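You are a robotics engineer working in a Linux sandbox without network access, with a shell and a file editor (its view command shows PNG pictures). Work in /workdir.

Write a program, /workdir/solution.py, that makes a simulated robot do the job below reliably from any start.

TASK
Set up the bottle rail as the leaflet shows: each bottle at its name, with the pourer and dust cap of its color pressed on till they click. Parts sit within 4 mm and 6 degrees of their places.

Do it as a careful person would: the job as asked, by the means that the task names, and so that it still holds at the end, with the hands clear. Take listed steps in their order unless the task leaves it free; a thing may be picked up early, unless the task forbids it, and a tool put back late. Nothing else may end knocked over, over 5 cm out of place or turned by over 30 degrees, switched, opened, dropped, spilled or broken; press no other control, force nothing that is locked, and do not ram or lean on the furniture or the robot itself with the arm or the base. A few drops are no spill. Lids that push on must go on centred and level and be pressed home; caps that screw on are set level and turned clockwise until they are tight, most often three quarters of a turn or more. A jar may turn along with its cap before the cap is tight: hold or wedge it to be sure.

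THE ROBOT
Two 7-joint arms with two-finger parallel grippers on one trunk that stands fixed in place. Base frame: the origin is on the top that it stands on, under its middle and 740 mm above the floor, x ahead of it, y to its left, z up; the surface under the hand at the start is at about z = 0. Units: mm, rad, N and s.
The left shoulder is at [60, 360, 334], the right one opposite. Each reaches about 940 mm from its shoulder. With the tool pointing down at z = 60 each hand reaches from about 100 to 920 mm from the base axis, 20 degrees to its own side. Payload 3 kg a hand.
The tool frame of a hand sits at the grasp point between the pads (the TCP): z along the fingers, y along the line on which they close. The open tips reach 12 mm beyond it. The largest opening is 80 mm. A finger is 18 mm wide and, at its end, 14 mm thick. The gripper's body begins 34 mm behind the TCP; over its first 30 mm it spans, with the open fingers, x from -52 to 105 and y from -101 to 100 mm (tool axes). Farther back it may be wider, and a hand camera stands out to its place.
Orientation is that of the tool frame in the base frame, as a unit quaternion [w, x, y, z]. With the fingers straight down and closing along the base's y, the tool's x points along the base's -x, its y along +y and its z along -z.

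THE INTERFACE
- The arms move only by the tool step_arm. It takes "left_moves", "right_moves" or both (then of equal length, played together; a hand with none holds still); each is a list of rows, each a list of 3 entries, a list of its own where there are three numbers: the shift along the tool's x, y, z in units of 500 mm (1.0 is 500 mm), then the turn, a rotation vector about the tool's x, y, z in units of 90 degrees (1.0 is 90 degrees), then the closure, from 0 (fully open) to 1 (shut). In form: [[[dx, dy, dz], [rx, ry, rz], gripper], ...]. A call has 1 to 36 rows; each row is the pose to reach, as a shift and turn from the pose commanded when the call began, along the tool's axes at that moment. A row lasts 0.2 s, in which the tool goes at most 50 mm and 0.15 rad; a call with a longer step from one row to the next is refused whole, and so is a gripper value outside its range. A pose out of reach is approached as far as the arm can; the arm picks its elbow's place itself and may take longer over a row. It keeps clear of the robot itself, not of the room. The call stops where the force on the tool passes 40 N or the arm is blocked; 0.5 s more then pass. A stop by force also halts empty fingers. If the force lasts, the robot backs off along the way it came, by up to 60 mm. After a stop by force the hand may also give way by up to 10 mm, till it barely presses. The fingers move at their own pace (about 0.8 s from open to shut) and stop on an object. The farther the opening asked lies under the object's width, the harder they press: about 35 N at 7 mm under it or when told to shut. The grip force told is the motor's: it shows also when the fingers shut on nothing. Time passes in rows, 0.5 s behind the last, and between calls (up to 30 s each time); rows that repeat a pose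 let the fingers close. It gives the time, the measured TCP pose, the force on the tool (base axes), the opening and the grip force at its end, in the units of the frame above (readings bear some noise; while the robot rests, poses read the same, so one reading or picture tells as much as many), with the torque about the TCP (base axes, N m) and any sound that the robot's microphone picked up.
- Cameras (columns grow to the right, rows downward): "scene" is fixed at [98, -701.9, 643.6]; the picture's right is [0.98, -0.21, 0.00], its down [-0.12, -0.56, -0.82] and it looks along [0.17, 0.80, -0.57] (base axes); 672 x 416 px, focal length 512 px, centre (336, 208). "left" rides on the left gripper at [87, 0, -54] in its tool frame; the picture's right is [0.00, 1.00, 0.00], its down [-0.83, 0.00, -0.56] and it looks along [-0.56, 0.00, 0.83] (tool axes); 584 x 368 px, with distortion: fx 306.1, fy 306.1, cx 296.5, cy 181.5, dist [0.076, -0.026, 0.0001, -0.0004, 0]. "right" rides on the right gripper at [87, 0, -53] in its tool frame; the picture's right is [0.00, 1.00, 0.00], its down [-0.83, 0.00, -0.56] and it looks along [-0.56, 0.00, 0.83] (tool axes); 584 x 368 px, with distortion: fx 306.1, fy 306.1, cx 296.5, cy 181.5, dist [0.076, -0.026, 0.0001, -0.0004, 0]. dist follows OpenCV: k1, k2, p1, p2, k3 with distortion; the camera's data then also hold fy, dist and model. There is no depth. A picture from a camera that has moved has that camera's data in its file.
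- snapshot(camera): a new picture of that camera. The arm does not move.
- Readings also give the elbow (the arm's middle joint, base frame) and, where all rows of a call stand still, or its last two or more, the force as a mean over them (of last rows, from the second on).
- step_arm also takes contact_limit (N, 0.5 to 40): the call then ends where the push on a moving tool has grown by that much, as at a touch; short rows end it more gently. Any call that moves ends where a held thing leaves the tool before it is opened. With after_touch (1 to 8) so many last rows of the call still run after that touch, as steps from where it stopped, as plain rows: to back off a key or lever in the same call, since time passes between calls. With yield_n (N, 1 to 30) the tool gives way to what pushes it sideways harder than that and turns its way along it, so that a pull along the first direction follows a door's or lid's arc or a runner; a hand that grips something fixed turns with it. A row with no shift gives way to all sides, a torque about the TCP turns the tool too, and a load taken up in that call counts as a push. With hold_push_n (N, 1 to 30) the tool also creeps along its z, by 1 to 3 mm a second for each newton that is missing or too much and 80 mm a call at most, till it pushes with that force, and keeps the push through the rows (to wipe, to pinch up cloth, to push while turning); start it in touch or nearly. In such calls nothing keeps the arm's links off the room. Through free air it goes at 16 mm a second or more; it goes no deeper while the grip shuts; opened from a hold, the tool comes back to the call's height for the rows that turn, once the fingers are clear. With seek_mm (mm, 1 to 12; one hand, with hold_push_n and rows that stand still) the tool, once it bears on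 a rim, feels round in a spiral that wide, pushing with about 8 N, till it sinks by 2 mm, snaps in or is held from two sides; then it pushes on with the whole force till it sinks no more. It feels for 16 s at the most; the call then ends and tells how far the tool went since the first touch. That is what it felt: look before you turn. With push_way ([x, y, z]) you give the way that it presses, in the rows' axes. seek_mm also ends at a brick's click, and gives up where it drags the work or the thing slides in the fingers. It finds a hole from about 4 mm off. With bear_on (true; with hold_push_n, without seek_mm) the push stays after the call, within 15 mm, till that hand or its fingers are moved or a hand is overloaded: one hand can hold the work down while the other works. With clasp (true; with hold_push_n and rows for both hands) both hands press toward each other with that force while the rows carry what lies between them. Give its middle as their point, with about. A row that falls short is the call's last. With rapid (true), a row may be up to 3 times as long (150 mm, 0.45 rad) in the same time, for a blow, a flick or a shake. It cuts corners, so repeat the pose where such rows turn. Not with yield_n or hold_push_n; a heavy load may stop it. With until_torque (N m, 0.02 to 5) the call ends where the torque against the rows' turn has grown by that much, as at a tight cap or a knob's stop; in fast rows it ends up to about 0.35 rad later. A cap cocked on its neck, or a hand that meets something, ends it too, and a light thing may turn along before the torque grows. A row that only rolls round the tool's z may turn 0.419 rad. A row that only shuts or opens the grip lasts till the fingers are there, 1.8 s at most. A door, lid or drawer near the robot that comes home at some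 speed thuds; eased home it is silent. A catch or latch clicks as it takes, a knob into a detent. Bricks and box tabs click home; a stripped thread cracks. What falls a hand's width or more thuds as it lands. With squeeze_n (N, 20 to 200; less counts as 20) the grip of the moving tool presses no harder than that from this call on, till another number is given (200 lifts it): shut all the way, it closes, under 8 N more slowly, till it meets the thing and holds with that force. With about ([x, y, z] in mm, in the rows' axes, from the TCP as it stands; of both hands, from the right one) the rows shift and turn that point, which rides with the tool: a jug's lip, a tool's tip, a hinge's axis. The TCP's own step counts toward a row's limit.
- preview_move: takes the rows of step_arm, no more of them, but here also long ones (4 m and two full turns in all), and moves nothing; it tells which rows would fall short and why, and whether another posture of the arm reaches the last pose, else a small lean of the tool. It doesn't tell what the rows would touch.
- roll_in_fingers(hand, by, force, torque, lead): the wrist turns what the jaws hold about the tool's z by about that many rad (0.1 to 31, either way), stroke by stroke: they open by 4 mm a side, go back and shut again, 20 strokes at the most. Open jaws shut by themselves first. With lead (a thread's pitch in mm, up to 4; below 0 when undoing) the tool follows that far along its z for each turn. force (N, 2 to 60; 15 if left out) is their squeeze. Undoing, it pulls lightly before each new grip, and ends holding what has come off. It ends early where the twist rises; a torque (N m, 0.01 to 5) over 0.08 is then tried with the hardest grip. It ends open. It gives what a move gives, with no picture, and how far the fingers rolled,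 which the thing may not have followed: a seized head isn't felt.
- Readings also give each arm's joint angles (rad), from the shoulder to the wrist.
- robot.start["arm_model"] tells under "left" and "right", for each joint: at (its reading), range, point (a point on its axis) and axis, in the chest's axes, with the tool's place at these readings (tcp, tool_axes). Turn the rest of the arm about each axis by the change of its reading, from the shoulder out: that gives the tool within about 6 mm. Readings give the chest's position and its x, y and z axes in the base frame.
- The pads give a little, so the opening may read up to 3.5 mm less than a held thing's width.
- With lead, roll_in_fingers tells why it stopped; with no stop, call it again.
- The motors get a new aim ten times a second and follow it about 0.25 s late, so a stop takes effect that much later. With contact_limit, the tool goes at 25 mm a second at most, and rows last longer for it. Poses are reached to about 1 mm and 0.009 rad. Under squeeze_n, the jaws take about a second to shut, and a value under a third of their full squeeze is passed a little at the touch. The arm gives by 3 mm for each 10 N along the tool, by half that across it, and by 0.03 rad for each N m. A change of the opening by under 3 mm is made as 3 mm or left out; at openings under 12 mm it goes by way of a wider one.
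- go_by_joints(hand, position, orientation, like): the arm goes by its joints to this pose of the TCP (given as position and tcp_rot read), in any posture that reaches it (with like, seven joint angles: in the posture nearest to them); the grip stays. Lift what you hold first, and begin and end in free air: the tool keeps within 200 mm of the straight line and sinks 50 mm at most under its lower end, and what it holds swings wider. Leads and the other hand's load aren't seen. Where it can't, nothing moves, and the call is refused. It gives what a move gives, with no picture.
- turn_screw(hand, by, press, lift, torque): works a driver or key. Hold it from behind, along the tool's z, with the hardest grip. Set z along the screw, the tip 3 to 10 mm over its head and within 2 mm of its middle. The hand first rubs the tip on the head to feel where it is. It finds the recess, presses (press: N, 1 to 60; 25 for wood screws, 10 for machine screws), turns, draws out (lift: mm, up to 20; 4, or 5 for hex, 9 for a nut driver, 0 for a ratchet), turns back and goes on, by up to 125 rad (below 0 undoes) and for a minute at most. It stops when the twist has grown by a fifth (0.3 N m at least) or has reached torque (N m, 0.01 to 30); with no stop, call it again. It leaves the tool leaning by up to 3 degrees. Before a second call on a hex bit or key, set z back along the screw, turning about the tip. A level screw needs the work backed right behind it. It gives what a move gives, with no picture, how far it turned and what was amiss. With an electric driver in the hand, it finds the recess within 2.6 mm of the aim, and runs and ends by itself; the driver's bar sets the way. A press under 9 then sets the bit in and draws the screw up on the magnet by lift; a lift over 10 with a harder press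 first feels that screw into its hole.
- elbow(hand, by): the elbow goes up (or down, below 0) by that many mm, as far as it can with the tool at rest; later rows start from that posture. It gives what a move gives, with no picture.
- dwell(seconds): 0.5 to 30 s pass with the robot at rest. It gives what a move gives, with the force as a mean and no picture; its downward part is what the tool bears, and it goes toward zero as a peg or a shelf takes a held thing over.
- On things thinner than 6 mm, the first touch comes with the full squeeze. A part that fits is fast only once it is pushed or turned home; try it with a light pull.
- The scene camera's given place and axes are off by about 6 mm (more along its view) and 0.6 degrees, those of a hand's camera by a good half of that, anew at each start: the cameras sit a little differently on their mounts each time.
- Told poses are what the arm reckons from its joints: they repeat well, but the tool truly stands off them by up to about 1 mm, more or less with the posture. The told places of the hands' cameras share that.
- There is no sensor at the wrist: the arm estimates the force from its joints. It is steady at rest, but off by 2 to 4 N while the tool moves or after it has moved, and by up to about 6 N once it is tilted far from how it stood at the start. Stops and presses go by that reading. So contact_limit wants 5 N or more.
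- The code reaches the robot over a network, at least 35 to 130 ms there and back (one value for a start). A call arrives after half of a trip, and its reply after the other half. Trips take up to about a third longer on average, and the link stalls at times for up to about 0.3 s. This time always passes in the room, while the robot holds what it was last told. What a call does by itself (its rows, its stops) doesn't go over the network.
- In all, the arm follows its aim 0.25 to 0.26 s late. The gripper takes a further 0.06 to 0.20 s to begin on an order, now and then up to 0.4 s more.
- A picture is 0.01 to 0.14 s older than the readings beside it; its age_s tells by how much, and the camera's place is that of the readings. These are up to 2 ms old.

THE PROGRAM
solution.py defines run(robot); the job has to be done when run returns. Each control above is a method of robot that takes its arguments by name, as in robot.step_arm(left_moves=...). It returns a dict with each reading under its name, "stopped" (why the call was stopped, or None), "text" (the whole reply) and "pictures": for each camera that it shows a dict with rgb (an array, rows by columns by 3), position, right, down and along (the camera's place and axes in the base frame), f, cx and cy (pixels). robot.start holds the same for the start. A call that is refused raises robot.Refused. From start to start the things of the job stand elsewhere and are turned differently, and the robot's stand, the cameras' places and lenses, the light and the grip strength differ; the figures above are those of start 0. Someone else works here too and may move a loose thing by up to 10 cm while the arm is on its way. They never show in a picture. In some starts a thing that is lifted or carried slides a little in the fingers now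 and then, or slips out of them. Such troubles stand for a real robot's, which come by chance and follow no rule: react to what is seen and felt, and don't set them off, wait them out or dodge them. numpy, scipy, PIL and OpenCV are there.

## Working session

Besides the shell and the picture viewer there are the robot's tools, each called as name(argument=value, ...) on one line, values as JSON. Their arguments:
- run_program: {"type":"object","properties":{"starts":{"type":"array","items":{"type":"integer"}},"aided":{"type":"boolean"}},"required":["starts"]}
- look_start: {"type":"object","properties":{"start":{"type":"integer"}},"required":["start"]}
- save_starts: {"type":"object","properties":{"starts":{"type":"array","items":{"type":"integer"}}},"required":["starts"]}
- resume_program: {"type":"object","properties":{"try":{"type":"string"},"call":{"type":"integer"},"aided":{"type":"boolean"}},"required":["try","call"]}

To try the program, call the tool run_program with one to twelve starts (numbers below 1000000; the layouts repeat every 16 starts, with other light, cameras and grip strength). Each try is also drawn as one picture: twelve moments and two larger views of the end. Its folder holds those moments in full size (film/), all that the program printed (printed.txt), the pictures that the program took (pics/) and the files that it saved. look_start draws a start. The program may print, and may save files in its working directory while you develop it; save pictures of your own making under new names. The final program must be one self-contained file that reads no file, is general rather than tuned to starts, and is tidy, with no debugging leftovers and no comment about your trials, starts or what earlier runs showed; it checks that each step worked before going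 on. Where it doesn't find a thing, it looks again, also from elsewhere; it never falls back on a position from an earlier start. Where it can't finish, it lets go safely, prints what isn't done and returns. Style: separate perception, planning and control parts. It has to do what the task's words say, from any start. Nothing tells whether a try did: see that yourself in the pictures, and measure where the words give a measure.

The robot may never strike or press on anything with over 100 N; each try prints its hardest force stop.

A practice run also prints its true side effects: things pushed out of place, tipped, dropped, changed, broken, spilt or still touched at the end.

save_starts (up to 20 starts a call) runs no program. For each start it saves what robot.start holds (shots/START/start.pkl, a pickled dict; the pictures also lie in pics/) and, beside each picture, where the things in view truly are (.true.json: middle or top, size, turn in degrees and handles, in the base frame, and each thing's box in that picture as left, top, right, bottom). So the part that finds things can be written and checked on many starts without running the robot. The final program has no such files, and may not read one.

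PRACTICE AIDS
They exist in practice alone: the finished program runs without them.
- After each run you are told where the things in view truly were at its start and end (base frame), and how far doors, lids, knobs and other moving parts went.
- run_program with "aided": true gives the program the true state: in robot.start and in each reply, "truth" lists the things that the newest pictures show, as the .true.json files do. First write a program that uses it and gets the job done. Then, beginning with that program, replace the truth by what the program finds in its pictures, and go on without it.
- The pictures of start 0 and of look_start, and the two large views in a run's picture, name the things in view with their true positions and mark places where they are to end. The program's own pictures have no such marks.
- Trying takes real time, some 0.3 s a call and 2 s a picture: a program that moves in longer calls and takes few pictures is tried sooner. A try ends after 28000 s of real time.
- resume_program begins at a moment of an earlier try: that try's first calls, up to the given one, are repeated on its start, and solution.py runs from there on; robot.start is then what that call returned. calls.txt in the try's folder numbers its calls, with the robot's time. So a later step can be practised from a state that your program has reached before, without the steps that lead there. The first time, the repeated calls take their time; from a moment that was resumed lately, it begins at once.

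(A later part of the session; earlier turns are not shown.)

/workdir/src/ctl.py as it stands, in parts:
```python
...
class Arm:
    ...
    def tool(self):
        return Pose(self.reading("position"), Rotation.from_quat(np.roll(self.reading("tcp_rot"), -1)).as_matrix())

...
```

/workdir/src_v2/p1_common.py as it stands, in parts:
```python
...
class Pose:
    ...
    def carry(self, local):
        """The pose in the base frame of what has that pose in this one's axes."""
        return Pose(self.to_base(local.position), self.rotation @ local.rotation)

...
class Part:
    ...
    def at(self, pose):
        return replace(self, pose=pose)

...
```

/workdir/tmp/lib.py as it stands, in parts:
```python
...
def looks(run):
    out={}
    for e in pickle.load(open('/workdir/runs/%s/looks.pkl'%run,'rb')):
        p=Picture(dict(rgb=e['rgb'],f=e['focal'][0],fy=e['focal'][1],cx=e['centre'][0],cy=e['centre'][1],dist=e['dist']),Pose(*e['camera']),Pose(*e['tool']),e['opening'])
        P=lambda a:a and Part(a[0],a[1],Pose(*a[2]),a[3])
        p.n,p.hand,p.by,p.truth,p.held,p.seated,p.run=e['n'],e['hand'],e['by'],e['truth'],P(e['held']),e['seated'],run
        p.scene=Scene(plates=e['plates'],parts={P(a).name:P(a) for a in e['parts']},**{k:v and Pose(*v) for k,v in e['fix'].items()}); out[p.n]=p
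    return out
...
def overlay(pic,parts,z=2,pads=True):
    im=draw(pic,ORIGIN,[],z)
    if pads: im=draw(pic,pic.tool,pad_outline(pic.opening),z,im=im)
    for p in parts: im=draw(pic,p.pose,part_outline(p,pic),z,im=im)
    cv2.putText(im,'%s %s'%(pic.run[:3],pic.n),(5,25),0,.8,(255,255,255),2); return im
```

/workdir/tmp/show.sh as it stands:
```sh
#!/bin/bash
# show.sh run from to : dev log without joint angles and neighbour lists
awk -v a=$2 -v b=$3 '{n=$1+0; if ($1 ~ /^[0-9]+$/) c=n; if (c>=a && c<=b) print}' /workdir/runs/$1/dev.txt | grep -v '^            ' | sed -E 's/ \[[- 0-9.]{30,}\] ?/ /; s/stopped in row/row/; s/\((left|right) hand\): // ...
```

```bash
cd /workdir; tmp/show.sh 019_start53 243 262 170; echo; tmp/show.sh 019_start53 308 315 220; echo; tmp/show.sh 019_start53 480 520 170 | grep -v "st l 1 "
```

```text
243  439   st l 1  [340.1, -318.7, 220.5] F [-0.1, 0.1, 0.4] w 12.9 0.0 
244  440   st l 4  [339.9, -318.9, 119.8] F [0.6, 0.5, -0.2] w 12.9 0.0 
246  442 find_parts 
247  443   st l 2  [337.3, -319.8, 63.1] F [-0.2, 0.0, -0.3] w 12.9 0.1 
250  445   st l 1  [337.8, -320.1, 55.8] F [-0.2, -0.8, -0.1] w 12.9 0.0 
251  447   st l 7 8.0 [337.9, -320.2, 25.1] F [0.3, 0.4, -1.6] w 12.9 0.0 
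251  447 take_hold 0.73 err(depth,lat,z) [0.1 0.1 0.1] tilt 68/70
252  448   st l 1  [337.9, -320.2, 25.0] F [0.4, 0.4, -1.4] w 6.7 21.2 
253  450   st l 8  [337.8, -319.6, 219.8] F [-0.4, 0.1, -1.4] w 6.7 20.9 
254  453   gj l [ 264. -106.  158.] dq 0.34 dt 2.4 off 1.33  STOP stopped the held thing left the tool; the commanded pose is now the measured one HEARD thud
254  453 MISHAP the blue pourer slipped out of the fingers
255  456   gj l [530. 302. 297.] dq 1.36 dt 3.3 off 0.08 
256  459   gj l [522. 610. 389.] dq 0.65 dt 2.5 off 0.08 
257  462   gj r [ 389. -281.  338.] dq 1.40 dt 3.1 off 0.01 
258  463   st r 1  [389.3, -280.7, 338.5] F [-0.1, -2.0, -1.0] w 79.9 0.1 
260  464   (truth moved) blue pourer [334.0, -305.0, 19.0] -> [316.0, -77.0, 19.0] 70
260  464 find_parts 
260  464 
==== choose right blue pourer [316. -86.  16.]  az 0 lean -15 h 30 open 49 cost 2.1 cpu 3
261  470   gj r [315. -59. 259.] dq 1.13 dt 6.1 off 0.02 
262  471   st r 1  [315.3, -59.0, 259.3] F [-0.8, -0.8, -0.2] w 50.0 0.1 

308  539   st r 6 8.0 [256.4, -378.1, 15.2] F [2.2, -0.3, 1.1] w 37.0 0.1 
308  539 take_hold 0.92 err(depth,lat,z) [ 0.5 -0.7  0. ] tilt 94/94 yaw -35/-35
309  540   st r 1  [256.9, -377.9, 15.3] F [0.8, -1.2, 0.9] w 15.2 0.2 
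310  541   st r 1  [256.9, -377.9, 15.2] F [0.7, -1.4, 1.0] w 11.8 3.8 
311  544   st r 10  [305.0, -411.5, 240.2] F [0.0, -1.9, -2.1] w 11.8 3.8 
312  548   gj r [ 520. -415.  182.] dq 1.38 dt 4.2 off 0.04 
313  550   gj r [216.  13. 298.] dq 0.85 dt 2.4 off 0.53  STOP stopped the held thing left the tool; the commanded pose is now the measured one
313  550 MISHAP the right arm stopped short
314  553   gj r [ 475. -105.  299.] dq 0.98 dt 2.4 off 0.04 
315  557   gj r [ 257. -377.  310.] dq 2.21 dt 3.7 off 0.03 

480  824   gj l [525. 384. 200.] dq 0.95 dt 3.7 off 0.04 
481  827   gj l [367. 305. 248.] dq 1.96 dt 3.5 off 0.01 
483  830   st l 5  [367.1, 305.2, 98.0] F [-0.6, -1.0, 0.9] w 36.3 0.0 
485  831   (truth moved) yellow dust cap [163.0, -110.0, 8.0] -> [324.0, 280.0, 8.0] 93
485  831 find_parts 
485  831 MISHAP the yellow cap lies otherwise than planned
485  831 
==== choose left yellow cap [324. 280.   8.]  az 0 lean -38 h 19 open 38 cost 1.9 cpu 1
486  834   gj l [354. 334. 240.] dq 0.45 dt 2.9 off 0.00 
488  836   st l 5  [353.2, 334.7, 89.8] F [-1.0, -1.7, 1.6] w 36.3 0.1 
490  837 find_parts 
491  838   st l 2  [337.1, 303.2, 44.9] F [-0.4, -1.4, 0.8] w 36.3 0.0 
495  842   st l 6 8.0 [325.5, 283.1, 15.8] F [0.2, -2.2, 1.2] w 36.3 0.1 
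495  842 take_hold 0.91 err(depth,lat,z) [ 0.2 -0.2  0.6] tilt 92/93 yaw 61/143
497  846   st l 10  [353.1, 334.7, 240.2] F [-0.6, -2.3, -0.3] w 12.2 2.1 
498  851   gj l [257.  49. 328.] dq 2.93 dt 5.4 off 0.01 
499  853   gj l [285.  43. 298.] dq 0.89 dt 2.0 off 0.10 
501  854 measure_held yellow cap 0.91 shift [0. 0. 0.] turn 0.0 err(depth,lat,z) [-6.8 -0.   2.1] tilt 0/0
502  856   st l 2  [285.0, 42.9, 276.2] F [-0.8, 4.3, 0.8] w 11.8 1.9 
504  857 measure_held yellow cap 0.91 shift [0. 0. 0.] turn 0.0 err(depth,lat,z) [-6.6  0.1  2.3] tilt 0/0
504  857 measure_seated yellow pourer 0.54 shift [-0.3  0.5  0.2] err(depth,lat,z) [0.9 0.3 0.4] tilt 0/0
505  859   st l 3  [285.0, 43.4, 241.0] F [-1.2, 4.1, 0.8] w 11.8 1.5 
507  860 measure_held yellow cap 0.91 shift [0. 0. 0.] turn 0.0 err(depth,lat,z) [-6.1 -0.3  1.9] tilt 0/0
507  860 measure_seated yellow pourer 0.62 shift [ 0.1 -0.  -0.2] err(depth,lat,z) [0.2 0.2 0. ] tilt 0/0
507  860 push_home goal [285.4  42.7 203. ] slant 54
509  863   st l 4 8.0 [285.5, 43.3, 223.5] F [-2.1, 5.8, 6.7] w 13.7 5.3 
511  864 measure_held yellow cap 0.91 shift [0. 0. 0.] turn 0.0 err(depth,lat,z) [-8.3  0.4 -3.4] tilt 0/17
512  865   st l 4 8.0 [285.4, 43.4, 212.4] F [-0.6, 4.3, 1.2] w 11.1 0.2  STOP row 3 the held thing left the tool; the commanded pose is now the measured one HEARD thud
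512  865 MISHAP the yellow cap slipped out of the fingers
515  870   gj l [278.  30. 353.] dq 1.91 dt 3.4 off 0.03 
518  873   (truth moved) yellow dust cap [278.0, 57.0, 224.0] -> [236.0, 48.0, 66.0] 0
518  873 find_parts 
519  878   gj l [522. 610. 389.] dq 2.50 dt 5.0 off 0.08 
520  882   gj r [316. -68. 320.] dq 1.91 dt 3.9 off 0.00 
```

```bash
cd /workdir; cat src/see4.py; cd tmp; cat > v1.py <<'E'
from lib import *
L=looks(sys.argv[1]); ims=[]
for n in map(int,sys.argv[2:]):
    p=L[n]; parts=[p.held.at(p.tool.carry(p.held.pose))] if p.held else []
    im=overlay(p,parts,2,False); ims.append(im[250:736,284:884] if p.held else cv2.resize(im,(600,486)))
    cv2.putText(ims[-1],str(n),(5,25),0,.8,(255,255,255),2)
while len(ims)%3: ims.append(ims[0]*0)
cv2.imwrite('v.png',np.vstack([np.hstack(ims[i:i+3]) for i in range(0,len(ims),3)]))
E
python3 v1.py 019_start53 501 507 511; grep -E '^ ?(313|314|315|316|317|318|319|32[0-5]) ' ../runs/019_start53/dev.txt | cut -c1-150
```

```text
SEEN = 0.4
SEEN_WELL = 0.6


def in_sight(eye, target, tree, short_by=15.0):
    """Whether the line from the eye to the target passes clear of the tree's points."""
    length = np.linalg.norm(target - eye)
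    line = target + np.arange(short_by, length, 4.0)[:, None] * (eye - target) / length
    return not np.isfinite(tree.query(line, distance_upper_bound=7.5)[0]).any()


def on_line_of_sight(picture, part, other):
    """Whether the other part covers the pixel at which this one's middle would show."""
    if picture.camera.to_local(other.middle)[2] < 20:
        return False
    hull = cv2.convexHull(picture.project(other.surface()).astype(np.float32))
    return cv2.pointPolygonTest(hull, tuple(map(float, picture.project(part.middle))), True) > -2


def tracked(picture, part):
    """Fits of a part at its last known place and, for a bottle, wherever its outline suits best."""
    starts = [part]
    if part.kind == "bottle":
        steps = np.arange(-120, 121, 4.0)
        shift = best_shift(picture, part.pose, part_outline(part, picture), lattice(steps, steps, [0.0]), 2.5)
        starts.append(part.at(part.pose.shifted(shift)))
    return [fit_resting([picture], start, reaches_for(picture, start, 6)) for start in starts]


def find_parts(pictures, scene, wanted, within=np.inf):
    """The best sighting of each wanted (kind, colour), no farther than that from its last place."""
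    fixtures = cKDTree(np.concatenate(replace(scene, block=None, parts={}).surface()))
    candidates = []
    for (kind, colour), picture in product(wanted, pictures):
        known = scene.parts.get(f"{colour} {kind}")

        def allowed(part):
            return (np.abs(part.middle[:2]).max() < 900
                    and (known is None or np.linalg.norm((part.middle - known.middle)[:2]) < within)
                    and in_sight(picture.camera.position, part.middle, fixtures))

        parts = list(sightings(picture, kind, colour, allowed))
        if known and picture.shows([known.middle])[0]:
            parts += [part for part in tracked(picture, known) if allowed(part)]
        for part in parts:
            if part.score > SEEN:
                jointly = fit_resting(pictures, part, (3, 2, 2)) if len(pictures) > 1 else part
                candidates.append((replace(jointly, score=(part.score + jointly.score) / 2), picture))

    names, found = {f"{colour} {kind}" for kind, colour in wanted}, {}
    others = [part for name, part in scene.parts.items() if name not in names]
    for part, picture in sorted(candidates, key=lambda entry: -entry[0].score):
        rivals = [other for other in others + list(found.values()) if other.kind != part.kind or other.colour != part.colour]
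        if part.score > SEEN and part.name not in found and not any(
                on_line_of_sight(picture, part, other) if other.colour == part.colour
                else part.kind == other.kind == "bottle" and np.linalg.norm(part.middle - other.middle) < 40
                for other in rivals):
            found[part.name] = part
    return found


def squashed_view(picture, held):
    """The picture as taken in the tool's axes, stretched so that a squeezed cap seems round again."""
    camera = picture.tool.relative(picture.camera)
    scale = np.array([1.0, min(picture.opening / CAP_WIDTH, 1.0) if held.kind == "cap" else 1.0, 1.0])
    return picture.seen_from(Pose(camera.position / scale, camera.rotation * scale[:, None]), ORIGIN)


def measure_held(picture, held):
    """The held part in the tool's axes, as the picture shows it. It may have slid or turned."""
    picture = squashed_view(picture, held)

    def fitted(start, looseness):
        spread = np.array([1.0, 0.4, 1.0, 0.02, 0.025, 0.02]) * [looseness, 1, looseness, 1, looseness, 1]
        return fit_part([picture], start, np.eye(3), spread, reaches_for(picture, start, 2 + looseness))

    best = fitted(held, 1)
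    for slide, turn in sorted(product((0, -7, 7), (0, -0.25, 0.25, -0.55, 0.55)),
                              key=lambda start: abs(start[0]) / 20 + abs(start[1])):
        if best.score > 0.75:
            break
        start = held.at(Pose(ORIGIN.position, turn_y(turn)).carry(held.pose.shifted(slide * held.axis)))
        fit = fitted(fitted(start, 4), 1)
        if fit.score > max(best.score + 0.1, SEEN_WELL):
            best = fit
    return best if best.score > SEEN else held


def measure_seated(pictures, part):
    """A part that stands in the rail or on another, at the place where the pictures show it."""
    return fit_part(pictures, part, np.eye(3), [1.5, 1.5, 0.7, 0.003, 0.003, 1e-4], reaches_for(pictures[-1], part, 5))


def measure_rail(pictures, rail):
    return fit_fixture(pictures, rail, rail_outline(), (10, 5, 3, 2))
313  550   gj r [216.  13. 298.] dq 0.85 dt 2.4 off 0.53 [ 2.05 -0.62 -1.18  2.62  2.03 -0.04 -2.66]  STOP stopped (right hand): the held thing left t
313  550 MISHAP the right arm stopped short
314  553   gj r [ 475. -105.  299.] dq 0.98 dt 2.4 off 0.04 [ 1.56 -0.57 -1.17  2.61  1.46  0.5  -1.68] 
315  557   gj r [ 257. -377.  310.] dq 2.21 dt 3.7 off 0.03 [ 0.17 -0.75 -0.44  2.74  0.03  1.69  0.54] 
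316  559   st r 10  [257.5, -377.2, 44.6] F [0.1, -1.4, 0.0] w 11.5 2.9 [ 0.34  0.17 -0.51  2.88  0.48  0.8  -0.04] 
317  561   st r 7 8.0 [257.0, -378.1, 15.5] F [0.8, -0.6, 0.0] w 11.8 4.2 [ 0.35  0.32 -0.47  2.84  0.64  0.76 -0.17] 
318  562   st r 1  [256.9, -377.6, 15.4] F [0.7, -0.5, -0.5] w 37.0 0.0 [ 0.35  0.32 -0.46  2.84  0.65  0.76 -0.17] 
319  565   st r 10  [256.2, -377.2, 310.1] F [0.6, -2.4, -1.9] w 37.0 0.0 [ 0.2  -0.76 -0.46  2.74  0.02  1.69  0.55] 
319  565 
320  572   gj r [ 256. -325.  197.] dq 0.73 dt 6.4 off 0.10 [ 0.9  -0.04 -1.19  2.69  0.41  1.66  0.08] 
321  574   gj r [ 276. -333.  240.] dq 1.12 dt 2.6 off 0.01 [ 1.88  1.09 -2.04  2.74  0.76  1.92 -0.33] 
322  576   st r 5  [275.7, -333.2, 90.4] F [0.5, -1.4, 0.6] w 37.0 0.0 [ 1.64  0.96 -1.48  2.79  1.12  1.58 -0.41] 
324  577 find_parts 
325  578   st r 2  [245.3, -314.4, 45.9] F [1.0, -2.3, 0.3] w 37.0 0.0 [ 1.65  0.95 -1.3   2.85  1.3   1.5  -0.42] 
```

View /workdir/tmp/v.png

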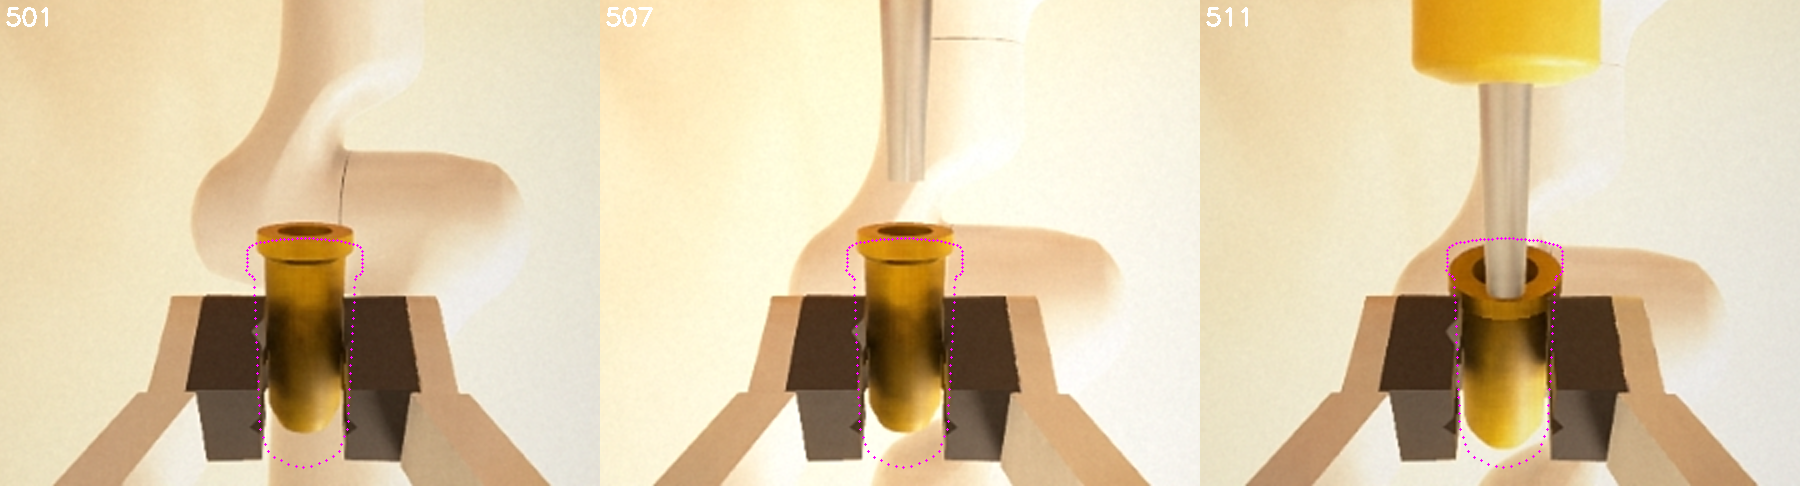

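```bash
cd /workdir; tmp/show.sh 019_start61 281 287 170| grep -v "st l 1 "; echo; tmp/show.sh 019_start61 362 397 170; cd tmp; python3 v1.py 019_start61 $(grep -E '^ ?3[6-9][0-9] .*measure_(held|seated)' ../runs/019_start61/dev.txt | awk '{print $1}' | uniq | tail -6)
```

```text
283  489   st l 6 8.0 [250.1, -270.1, 15.2] F [0.0, -0.6, -2.3] w 38.0 0.1 
283  489 take_hold 0.94 err(depth,lat,z) [ 0.  -0.4 -0.1] tilt 94/94 yaw 42/42
285  493   st l 10  [284.8, -237.7, 248.0] F [0.0, 0.2, -2.4] w 11.2 0.1 
285  493 MISHAP the green cap slipped out of the fingers
286  496   gj l [618. 161. 381.] dq 1.15 dt 2.8 off 0.06 
287  499   gj l [522. 610. 389.] dq 0.97 dt 3.1 off 0.07 

363  630 measure_held yellow cap 0.62 shift [-0.   0.   0.1] turn 0.1 err(depth,lat,z) [-0.2  0.2  0.4] tilt 0/1
363  630 measure_seated yellow pourer 0.69 shift [-0.8 -0.3  0.3] err(depth,lat,z) [1.3 0.2 0.2] tilt 0/0
364  632   st l 3  [304.3, 140.5, 241.4] F [0.0, -1.2, 0.0] w 13.8 8.9 
366  632 measure_held yellow cap 0.41 shift [-0. -0.  0.] turn 0.1 err(depth,lat,z) [-0.2  0.5  0.3] tilt 0/1
366  632 measure_seated yellow pourer 0.65 shift [ 0.8 -0.1  0.3] err(depth,lat,z) [-0.2  0.1  0.2] tilt 0/0
366  632 push_home goal [306.2 139.9 203.5] slant 56
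367  634   st l 1  [306.4, 140.4, 241.5] F [-0.4, -0.8, -0.4] w 13.8 9.1 
368  635   st l 4 8.0 [306.6, 140.4, 222.8] F [-0.2, 1.2, 0.0] w 13.8 9.5 
370  636 measure_held yellow cap 0.65 shift [-12.4   0.1   8.4] turn 13.9 err(depth,lat,z) [10.6  0.6  4.8] tilt 14/1
371  638   st l 1  [306.3, 140.3, 235.6] F [0.0, 0.4, -0.5] w 13.8 8.9 
372  639   st l 4  [315.9, 139.9, 240.7] F [-1.7, -0.6, -0.6] w 13.8 9.3 
374  640 measure_held yellow cap 0.56 shift [-0.5 -0.   0.2] turn 0.6 err(depth,lat,z) [11.3  0.   3.3] tilt 0/13
374  640 measure_seated yellow pourer 0.69 shift [0.3 0.3 0.2] err(depth,lat,z) [-0.5 -0.2  0.4] tilt 0/0
375  642   st l 2  [315.3, 140.0, 297.7] F [-2.4, 0.1, -0.6] w 13.8 8.9 
376  644   gj l [317. 143. 298.] dq 0.50 dt 2.6 off 0.00 
378  646 measure_held yellow cap 0.61 shift [-0.3 -0.   0.2] turn 0.5 err(depth,lat,z) [11.8  0.4  3.2] tilt 0/14
379  647   st l 2  [316.5, 143.8, 275.8] F [-1.9, 0.3, -0.3] w 13.8 8.9 
381  648 measure_held yellow cap 0.67 shift [ 0. -0. -0.] turn 0.3 err(depth,lat,z) [12.   0.2  3.2] tilt 0/14
381  648 measure_seated yellow pourer 0.71 shift [-0.4 -0.1  0.3] err(depth,lat,z) [-0.1 -0.1  0.7] tilt 0/0
382  650   st l 3  [316.2, 143.3, 241.4] F [0.0, 1.5, -0.4] w 13.8 9.3 
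384  651 measure_held yellow cap 0.66 shift [-0.4 -0.   0.2] turn 0.6 err(depth,lat,z) [11.7 -0.2  3.3] tilt 0/14
384  651 measure_seated yellow pourer 0.65 shift [0.  0.  0.4] err(depth,lat,z) [-0.6 -0.2  0.8] tilt 0/0
384  651 push_home goal [314.9 143.1 203.5] slant 41
385  652   st l 1  [314.6, 143.2, 240.7] F [0.0, 1.6, -1.7] w 13.8 9.5 
386  653   st l 4 8.0 [315.1, 143.1, 222.9] F [-1.2, 0.3, 0.8] w 13.8 9.0 
388  654 measure_held yellow cap 0.65 shift [ 0. -0. -0.] turn 0.3 err(depth,lat,z) [11.7 -0.   3.2] tilt 0/15
389  656   st l 4 8.0 [314.6, 143.8, 205.5] F [0.7, 0.7, -1.4] w 13.8 8.7 
390  659   st l 9 18.0 [317.0, 143.5, 197.4] F [-0.2, -0.2, 11.2] w 13.8 10.8 
391  660   st l 1 28.0 [316.9, 143.4, 197.4] F [-0.4, -0.5, 11.3] w 13.8 11.1 
392  661   st l 1  [316.9, 143.3, 197.8] F [-1.2, -0.7, 0.4] w 13.8 11.4 
393  662   st l 1  [316.9, 143.3, 197.7] F [-1.0, -0.8, -1.8] w 33.8 0.0  HEARD thud, thud
395  663   (truth moved) yellow dust cap [308.0, 142.0, 217.0] -> [449.0, 197.0, 8.0] 93
395  663 measure_seated yellow cap 0.00 shift [0. 0. 0.] err(depth,lat,z) [158.   30.  192.8] tilt 0/93
395  663 MISHAP the yellow cap has not stayed in its seat
396  664   st l 1  [316.4, 143.3, 227.5] F [-0.5, -0.7, -1.6] w 33.8 0.0 
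397  665   st l 1  [316.8, 143.5, 257.6] F [-1.1, -0.8, -2.2] w 33.8 0.0 
```

View /workdir/tmp/v.png

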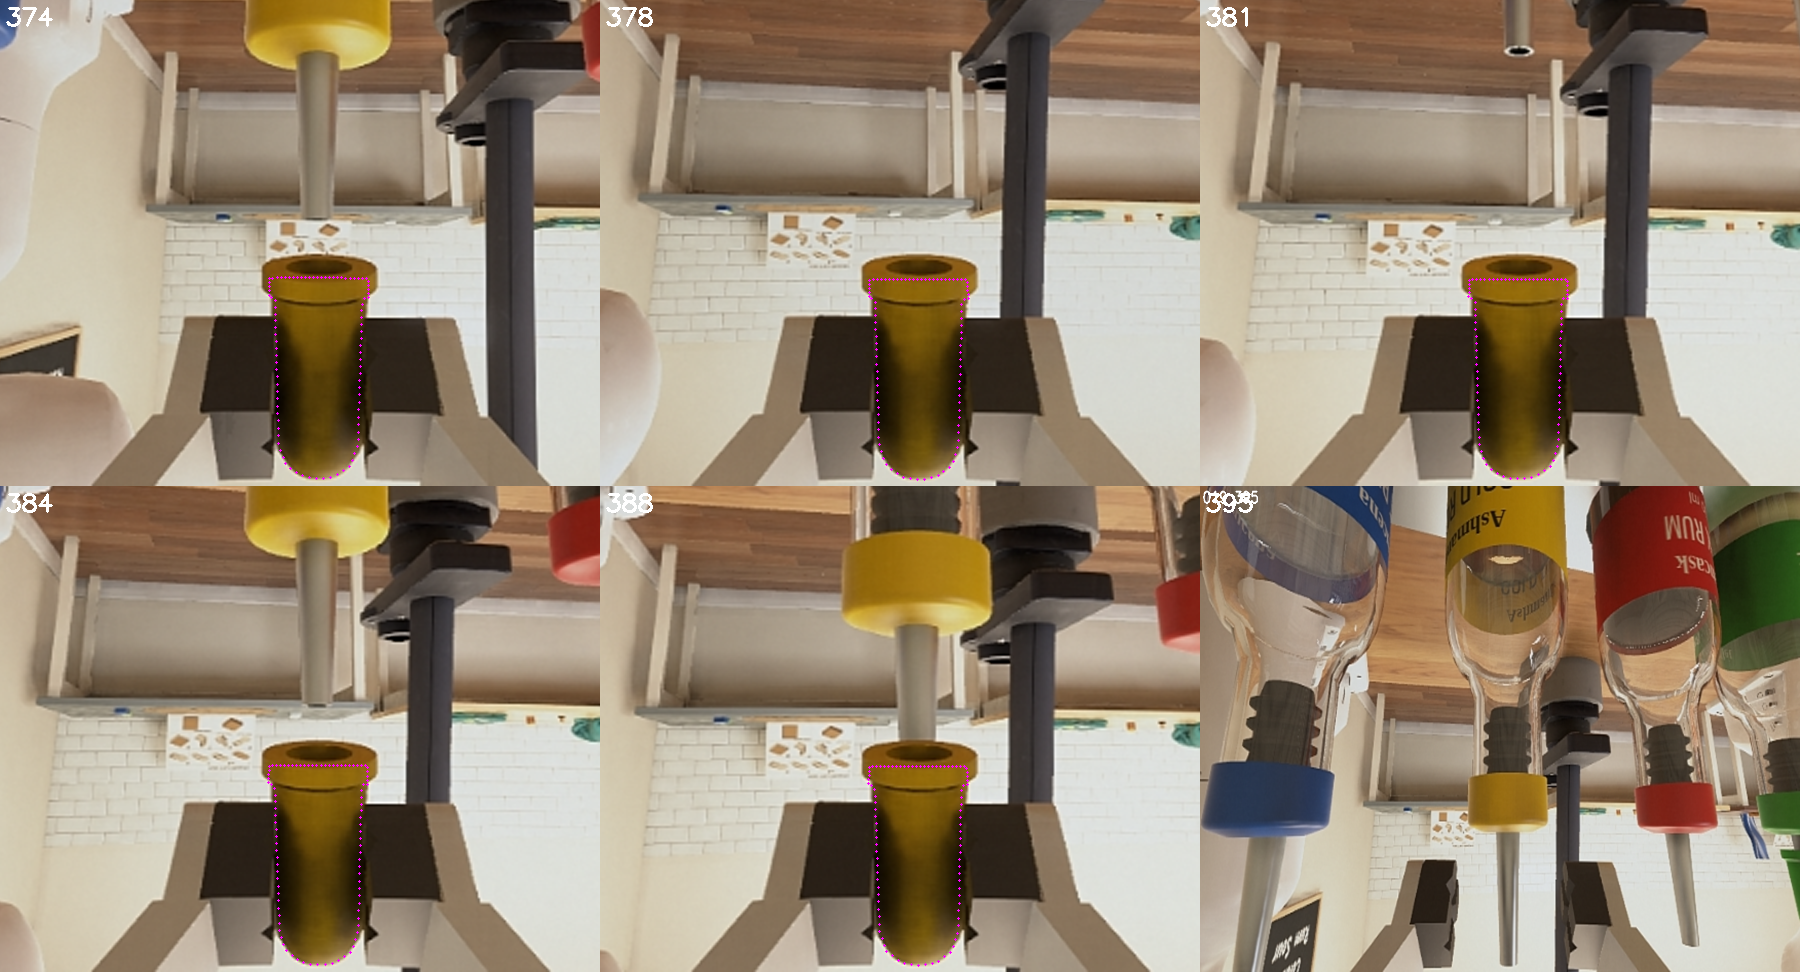

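```bash
cd /workdir; cat src/see1.py; sed -n '/^def bottle_outline/,$p' src/see3.py
```

```text
EDGE_BIAS = 0.25


class Picture:
    """One picture of a hand camera, with the camera's pose and maps of what its pixels show."""

    def __init__(self, shot, camera, tool, opening):
        self.rgb = np.asarray(shot["rgb"], np.float32)
        self.camera, self.tool, self.opening = camera, tool, opening
        self.focal = np.array([shot["f"], shot.get("fy", shot["f"])])
        self.centre = np.array([shot["cx"], shot["cy"]])
        self.distortion = np.array(shot.get("dist", np.zeros(5)), float)

    def seen_from(self, camera, tool):
        """The same picture with other poses of the camera and the tool."""
        other = copy.copy(self)
        other.maps = self.maps
        other.camera, other.tool = camera, tool
        return other

    def behind(self, parts):
        """The same picture with what these parts cover marked as hidden."""
        other = copy.copy(self)
        covered = self.mask([part.surface() for part in parts], 2)
        other.maps = {**self.maps, "open": self.maps["open"] * ~covered}
        return other

    def project(self, points):
        local = self.camera.to_local(points)
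        flat = np.clip(local[..., :2] / np.maximum(local[..., 2:], 1.0), -5.0, 5.0)
        k1, k2, p1, p2 = self.distortion[:4]
        square = np.minimum((flat ** 2).sum(axis=-1, keepdims=True), 1.6)
        bent = flat * (1 + k1 * square + k2 * square ** 2 + 2 * (flat @ [[p2], [p1]]))
        return (bent + square * [p2, p1]) * self.focal + self.centre

    def on_plane(self, pixels, height):
        """Where the rays through the pixels meet the level plane at that height."""
        flat = ((np.asarray(pixels, float) - self.centre) / self.focal).reshape(-1, 1, 2)
        flat = cv2.undistortPoints(flat, np.eye(3), self.distortion)[:, 0]
        rays = np.c_[flat, np.ones(len(flat))] @ self.camera.rotation.T
        lengths = (height - self.camera.position[2]) / np.minimum(rays[:, 2:], -1e-3)
        return (self.camera.position + lengths * rays).reshape(np.shape(pixels)[:-1] + (3,))

    def sample(self, name, pixels, outside=0.0):
        """A map's values at the pixels."""
        pixels = np.asarray(pixels, np.float32)
        return map_coordinates(self.maps[name], [pixels[..., 1], pixels[..., 0]], order=1,
                               cval=outside)

    def shows(self, points):
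        """Which of the points are in the picture and not behind a finger."""
        return self.sample("open", self.project(points)) > 0.99

    def mask(self, solids, margin=0):
        """The pixels that convex solids, given by their corners, cover."""
        covered = np.zeros(self.rgb.shape[:2], np.uint8)
        for corners in solids:
            hull = cv2.convexHull(np.round(self.project(corners)).astype(np.int32))
            cv2.fillConvexPoly(covered, hull, 1)
        return cv2.dilate(covered, np.ones((2 * margin + 1,) * 2, np.uint8)) > 0

    @cached_property
    def maps(self):
        """Each colour's map is about 1 on a part of that colour and 0 or less elsewhere."""
        red, green, blue = cv2.GaussianBlur(self.rgb, (0, 0), 0.6).transpose(2, 0, 1)
        total = red + green + blue + 60
        maps = {
            "green": (green - np.maximum(red, blue)) / total / 0.17,
            "blue": (blue - red) / total / 0.18,
            "red": ((red - 2 * green + blue) / total - 0.06) / 0.26,
            "yellow": (np.minimum(2 * green - red - blue, red - blue) / total - 0.04) / 0.15,
            "dark": (150 - np.maximum(red, np.maximum(green, blue))) / 100,
            "bright": (total - 60) / 400,
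            "pale": 1 - (np.abs(red - green) + np.abs(green - blue)) / total / 0.24,
        }
        maps["yellow"] -= 2 * cv2.dilate(np.maximum(maps["green"], 0), np.ones((5, 5)))
        fingers = [self.tool.to_base(box_corners(box)) for box in finger_boxes(self.opening)]
        maps["open"] = (~self.mask(fingers, 1)).astype(np.float32)
        return maps


@dataclass
class Edge:
    """Points of a thing's outline in its own axes, and the map that falls there, going outward."""
    points: np.ndarray
    tangents: np.ndarray
    inside: np.ndarray
    shown_by: str
    on_finger: bool = False


def straight_edge(start, end, inside, shown_by, count, **options):
    points = np.linspace(start, end, count + 2)[1:-1]
    tangents = np.tile(unit(np.subtract(end, start)), (count, 1))
    return Edge(points, tangents, np.array(inside, float), shown_by, **options)


def round_edge(centre, radius, shown_by, count, hole=False, **options):
    points = circle(centre, radius, count)
    inside = 2 * points - centre if hole else np.array(centre, float)
    return Edge(points, np.cross(UP, points - centre) / radius, inside, shown_by, **options)


def edge_pixels(picture, pose, edge):
    """Where an edge lies in the picture: its pixels, and the directions along it and outward."""
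    pixels = picture.project(pose.to_base(edge.points))
    along = unit(picture.project(pose.to_base(edge.points + 0.1 * edge.tangents)) - pixels + 1e-9)
    normals = along[:, ::-1] * [1.0, -1.0]
    outward = ((pixels - picture.project(pose.to_base(edge.inside))) * normals).sum(axis=1)
    return pixels, along, normals * np.where(outward < 0, -1.0, 1.0)[:, None]


def best_shift(picture, pose, outline, shifts, blur):
    """The one of the shifts that puts the outline on the most edges, give or take blur pixels."""
    scores = np.zeros(len(shifts))
    for edge in outline:
        normals = edge_pixels(picture, pose, edge)[2][::2]
        pixels = picture.project(pose.to_base(edge.points[::2]) + shifts[:, None])
        inner, outer = (picture.sample(edge.shown_by, pixels + side * normals, np.nan) for side in (-blur, blur))
        scores += np.nansum((inner - outer).clip(-0.4, 0.4), axis=1)
    return shifts[scores.argmax()]


def match_edge(picture, pose, edge, reach):
    """Seeks the edge within reach pixels: its points, their normals, pixels and weights."""
    pixels, along, normals = edge_pixels(picture, pose, edge)
    steps = np.arange(-reach - 1.5, reach + 1.6, 0.5)
    probes = pixels[:, None] + steps[:, None] * normals[:, None]
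    values = sum(picture.sample(edge.shown_by, probes + side * along[:, None], np.nan)
                 for side in (-0.7, 0.7)) / 2
    if not edge.on_finger:
        values[picture.sample("open", probes) < 0.99] = np.nan
    fall = values[:, :-4] - values[:, 4:]
    in_view = np.isfinite(fall[:, fall.shape[1] // 2])
    fall = np.nan_to_num(fall)
    steps = steps[2:-2]
    peaks = (fall[:, 1:-1] >= fall[:, :-2]) & (fall[:, 1:-1] >= fall[:, 2:])
    best = (peaks * fall[:, 1:-1] / (1 + (steps[1:-1] / (reach + 1)) ** 2)).argmax(axis=1) + 1
    before, at, after = (fall[np.arange(len(fall)), best + k] for k in (-1, 0, 1))
    offsets = steps[best] + np.clip(0.25 * (after - before) / (2 * at - before - after + 1e-6), -0.5, 0.5)
    weights = np.clip(at / 0.2 - 0.25, 0, 1) * (at >= np.maximum(before, after))
    found = pixels + offsets[:, None] * normals
    return edge.points[in_view], normals[in_view], found[in_view], weights[in_view]


@dataclass
class Fit:
    pose: Pose
    support: float
    points: int


def fit_outline(pictures, place, outline, spread, reaches):
    """Finds the values for which the thing's outline, at the pose place(values), lies on edges.

    The values start from zero and are held to it loosely, by their spread. One more is added,
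    for the pixels by which all edges may seem to lie too far in or out. The support is the share
    of the outline in view that was met.
    """
    spread = np.r_[spread, EDGE_BIAS]
    values = np.zeros(len(spread))
    for reach in reaches:
        pose, matches = place(values[:-1]), []
        for picture in pictures:
            parts = [match_edge(picture, pose, edge, reach) for edge in outline(pose, picture)]
            if parts:
                matches.append((picture, *map(np.concatenate, zip(*parts))))
        if sum(len(match[1]) for match in matches) < 6:
            return Fit(pose, 0.0, 0)
        weights = np.concatenate([match[4] for match in matches])

        def misses(trial):
            moved = place(trial[:-1])
            return np.concatenate([((picture.project(moved.to_base(points)) - found) * normals).sum(1)
                                   for picture, points, normals, found, _ in matches]) + trial[-1]

        miss = misses(values)
        slopes = np.stack([(misses(values + 0.01 * step) - miss) / 0.01 for step in np.diag(spread)], 1)
        step = np.zeros(len(spread))
        for scale in np.geomspace(reach, max(reach / 4, 0.6), 5):
            trust = 0.5 * weights / (1 + ((miss + slopes @ step) / scale) ** 2) ** 2
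            step = np.linalg.solve(slopes.T * trust @ slopes + np.eye(len(spread)),
                                   -slopes.T * trust @ miss - values / spread)
        values = values + step * spread
    met = np.minimum(2 * weights, 1) / (1 + (misses(values) / 1.0) ** 2)
    return Fit(place(values[:-1]), float(met.mean()), len(met))
def bottle_outline(part, picture):
    """The near half of a bottle's label, and the ring of its rim, which looks dark from above."""
    eye, top = part.pose.to_local(picture.camera.position), RIM_HEIGHT * UP
    radius, edges = part.shape.radius_at(part.shape.middle), []
    if unit(eye - top)[2] > 0.25:
        edges += [round_edge(top, RIM_RADII[0], "dark", 24, hole=True), round_edge(top, RIM_RADII[1], "dark", 24)]
    for height in LABEL:
        ring = round_edge(height * UP, radius, part.colour, 48)
        near = (unit(eye - ring.points) * ring.points * [1, 1, 0]).sum(axis=1) / radius > 0.15
        points = ring.points[near]
        edges.append(Edge(points, ring.tangents[near], points + (np.mean(LABEL) - height) * UP, part.colour))
    distance = np.hypot(*eye[:2])
    if distance > 2 * radius:
        for side in (-1, 1):
            foot = radius * direction(np.arctan2(eye[1], eye[0]) + side * np.arccos(radius / distance))
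            edges.append(straight_edge(foot + LABEL[0] * UP, foot + LABEL[1] * UP, np.mean(LABEL) * UP, part.colour, 12))
    return [edge for edge in edges if len(edge.points)]


def part_outline(part, picture):
    """The visible outline of a part's coloured and dark pieces."""
    if part.kind == "bottle":
        return bottle_outline(part, picture)
    hulls = []
    for points in part.shape.rings:
        pixels = picture.project(part.pose.to_base(points))
        order = cv2.convexHull(pixels.astype(np.float32), returnPoints=False)[:, 0]
        order = np.r_[order, order[0]]
        hulls.append((points[order], pixels[order]))
    eye, pieces = part.pose.to_local(picture.camera.position), {}
    for index, ((shown_by, profile), (points, pixels)) in enumerate(zip(part.shape.bands, hulls)):
        if shown_by is None:
            continue
        way = np.r_[0, np.cumsum(np.linalg.norm(np.diff(pixels, axis=0), axis=1))]
        stations = np.linspace(0, way[-1], int(np.clip(way[-1] / 2, 8, 70)), endpoint=False)
        here, ahead = (np.stack([np.interp((stations + lead) % way[-1], way, column) for column in points.T], 1)
                       for lead in (0.0, 0.5))
        spots = picture.project(part.pose.to_base(here))
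        keep = np.ones(len(here), bool)
        for other, (other_shown_by, other_profile) in enumerate(part.shape.bands):
            joint = other_profile[0][0] if other > index else other_profile[-1][0]
            in_front = (eye[2] > joint) == (other > index)
            if other != index and (in_front or other_shown_by == shown_by):
                keep &= depth_inside(hulls[other][1], spots) < (-1.0 if other_shown_by != shown_by else 0.0)
        inside = np.tile(np.mean([profile[0][0], profile[-1][0]]) * UP, (len(here), 1))
        pieces.setdefault(shown_by, []).append((here[keep], unit(ahead - here + 1e-9)[keep], inside[keep]))
    edges = [Edge(*map(np.concatenate, zip(*arrays)), part.colour if shown_by == "colour" else shown_by)
             for shown_by, arrays in pieces.items()]
    if part.kind == "cap" and unit(eye)[2] < -0.3:
        edges.append(round_edge(np.zeros(3), CAP_BORE / 2, "bright", 24, hole=True))
    return [edge for edge in edges if len(edge.points)]


def depth_inside(polygon, pixels):
    """How far pixels lie inside a closed convex polygon as cv2.convexHull orders it."""
    inward = unit(np.diff(polygon, axis=0)[:, ::-1] * [-1.0, 1.0] + 1e-9)
    return (pixels @ inward.T - (polygon[:-1] * inward).sum(axis=1)).min(axis=1)


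def fit_part(pictures, part, axes, spread, reaches):
    """Shifts and turns a part, along and about the given axes, till its outline fits."""
    def place(values):
        turn = turn_by(axes @ values[3:])
        return Pose(part.middle + axes @ values[:3] + turn @ (part.pose.position - part.middle),
                    turn @ part.pose.rotation)

    pictures = [picture for picture in pictures
                if picture.shows([part.middle, part.point(0), part.point(part.shape.length)]).any()]
    fit = fit_outline(pictures, place, lambda pose, picture: part_outline(part.at(pose), picture),
                      spread, reaches)
    return replace(part, pose=fit.pose, score=fit.support * min(fit.points / 25, 1.0))


def reaches_for(picture, part, millimetres):
    """Narrowing search widths in pixels, for a part that may be so far from its supposed place."""
    reach = np.clip(millimetres * picture.focal[0] / np.linalg.norm(part.middle - picture.camera.position), 3, 24)
    return reach, reach / 2, max(reach / 4, 2), 2


def fit_resting(pictures, part, reaches):
    spread = [10, 10, 0.5, 0.005, 0.005, 1e-4] if part.standing else [10, 10, 0.5, 1e-4, 0.03, 0.3]
    return fit_part(pictures, part, turn_z(part.azimuth), spread, reaches)


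def colour_spots(picture, colour):
    """The middle pixel and the area of each patch of that colour."""
    patches = cv2.morphologyEx(np.uint8((picture.maps[colour] > 0.55) & (picture.maps["open"] > 0)),
                               cv2.MORPH_CLOSE, np.ones((3, 3)))
    _, _, statistics, middles = cv2.connectedComponentsWithStats(patches)
    return [(middle, row[4]) for middle, row in zip(middles[1:], statistics[1:]) if row[4] >= 25]


def first_glance(picture, part):
    """A quick measure of how well a guessed part covers its colours in the picture."""
    score = 0.0
    for shown_by, profile in part.shape.bands:
        if shown_by:
            heights = np.linspace(profile[0][0], profile[-1][0], 5)
            pixels = picture.project(part.point(heights[:, None]))
            score += picture.sample(part.colour if shown_by == "colour" else shown_by, pixels).clip(0, 1).mean()
    return score


def guesses_at(picture, kind, colour, pixel, area):
    """The ways in which a part of that kind could rest so as to show as this patch."""
    guesses = []
    for elevation, height in SHAPES[kind].rests:
        middle = picture.on_plane(pixel, height)
        scale = picture.focal[0] / picture.camera.to_local(middle)[2]
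        least, most = SHAPES[kind].patch
        if not least < area / scale ** 2 < most:
            continue
        if kind == "bottle":
            middle += 18 * unit((middle - picture.camera.position) * [1, 1, 0])
        if elevation == STANDING:
            guesses.append(resting(kind, colour, middle, 0.0, elevation))
            continue
        turned = [resting(kind, colour, middle, azimuth, elevation) for azimuth in np.arange(24) * np.pi / 12]
        scores = np.array([first_glance(picture, part) for part in turned])
        best = int((scores + (np.roll(scores, 1) + np.roll(scores, -1)) / 2).argmax())
        guesses += [turned[best]] + ([turned[best - 12]] if kind == "cap" else [])
    return guesses


def sightings(picture, kind, colour, allowed):
    """All the places where the picture shows something like such a part."""
    for pixel, area in colour_spots(picture, colour):
        guesses = [part for part in guesses_at(picture, kind, colour, pixel, area) if allowed(part)]
        if guesses:
            reaches = reaches_for(picture, guesses[0], 14 if kind == "bottle" else 5)
            yield max((fit_resting([picture], part, reaches) for part in guesses), key=lambda part: part.score)
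```

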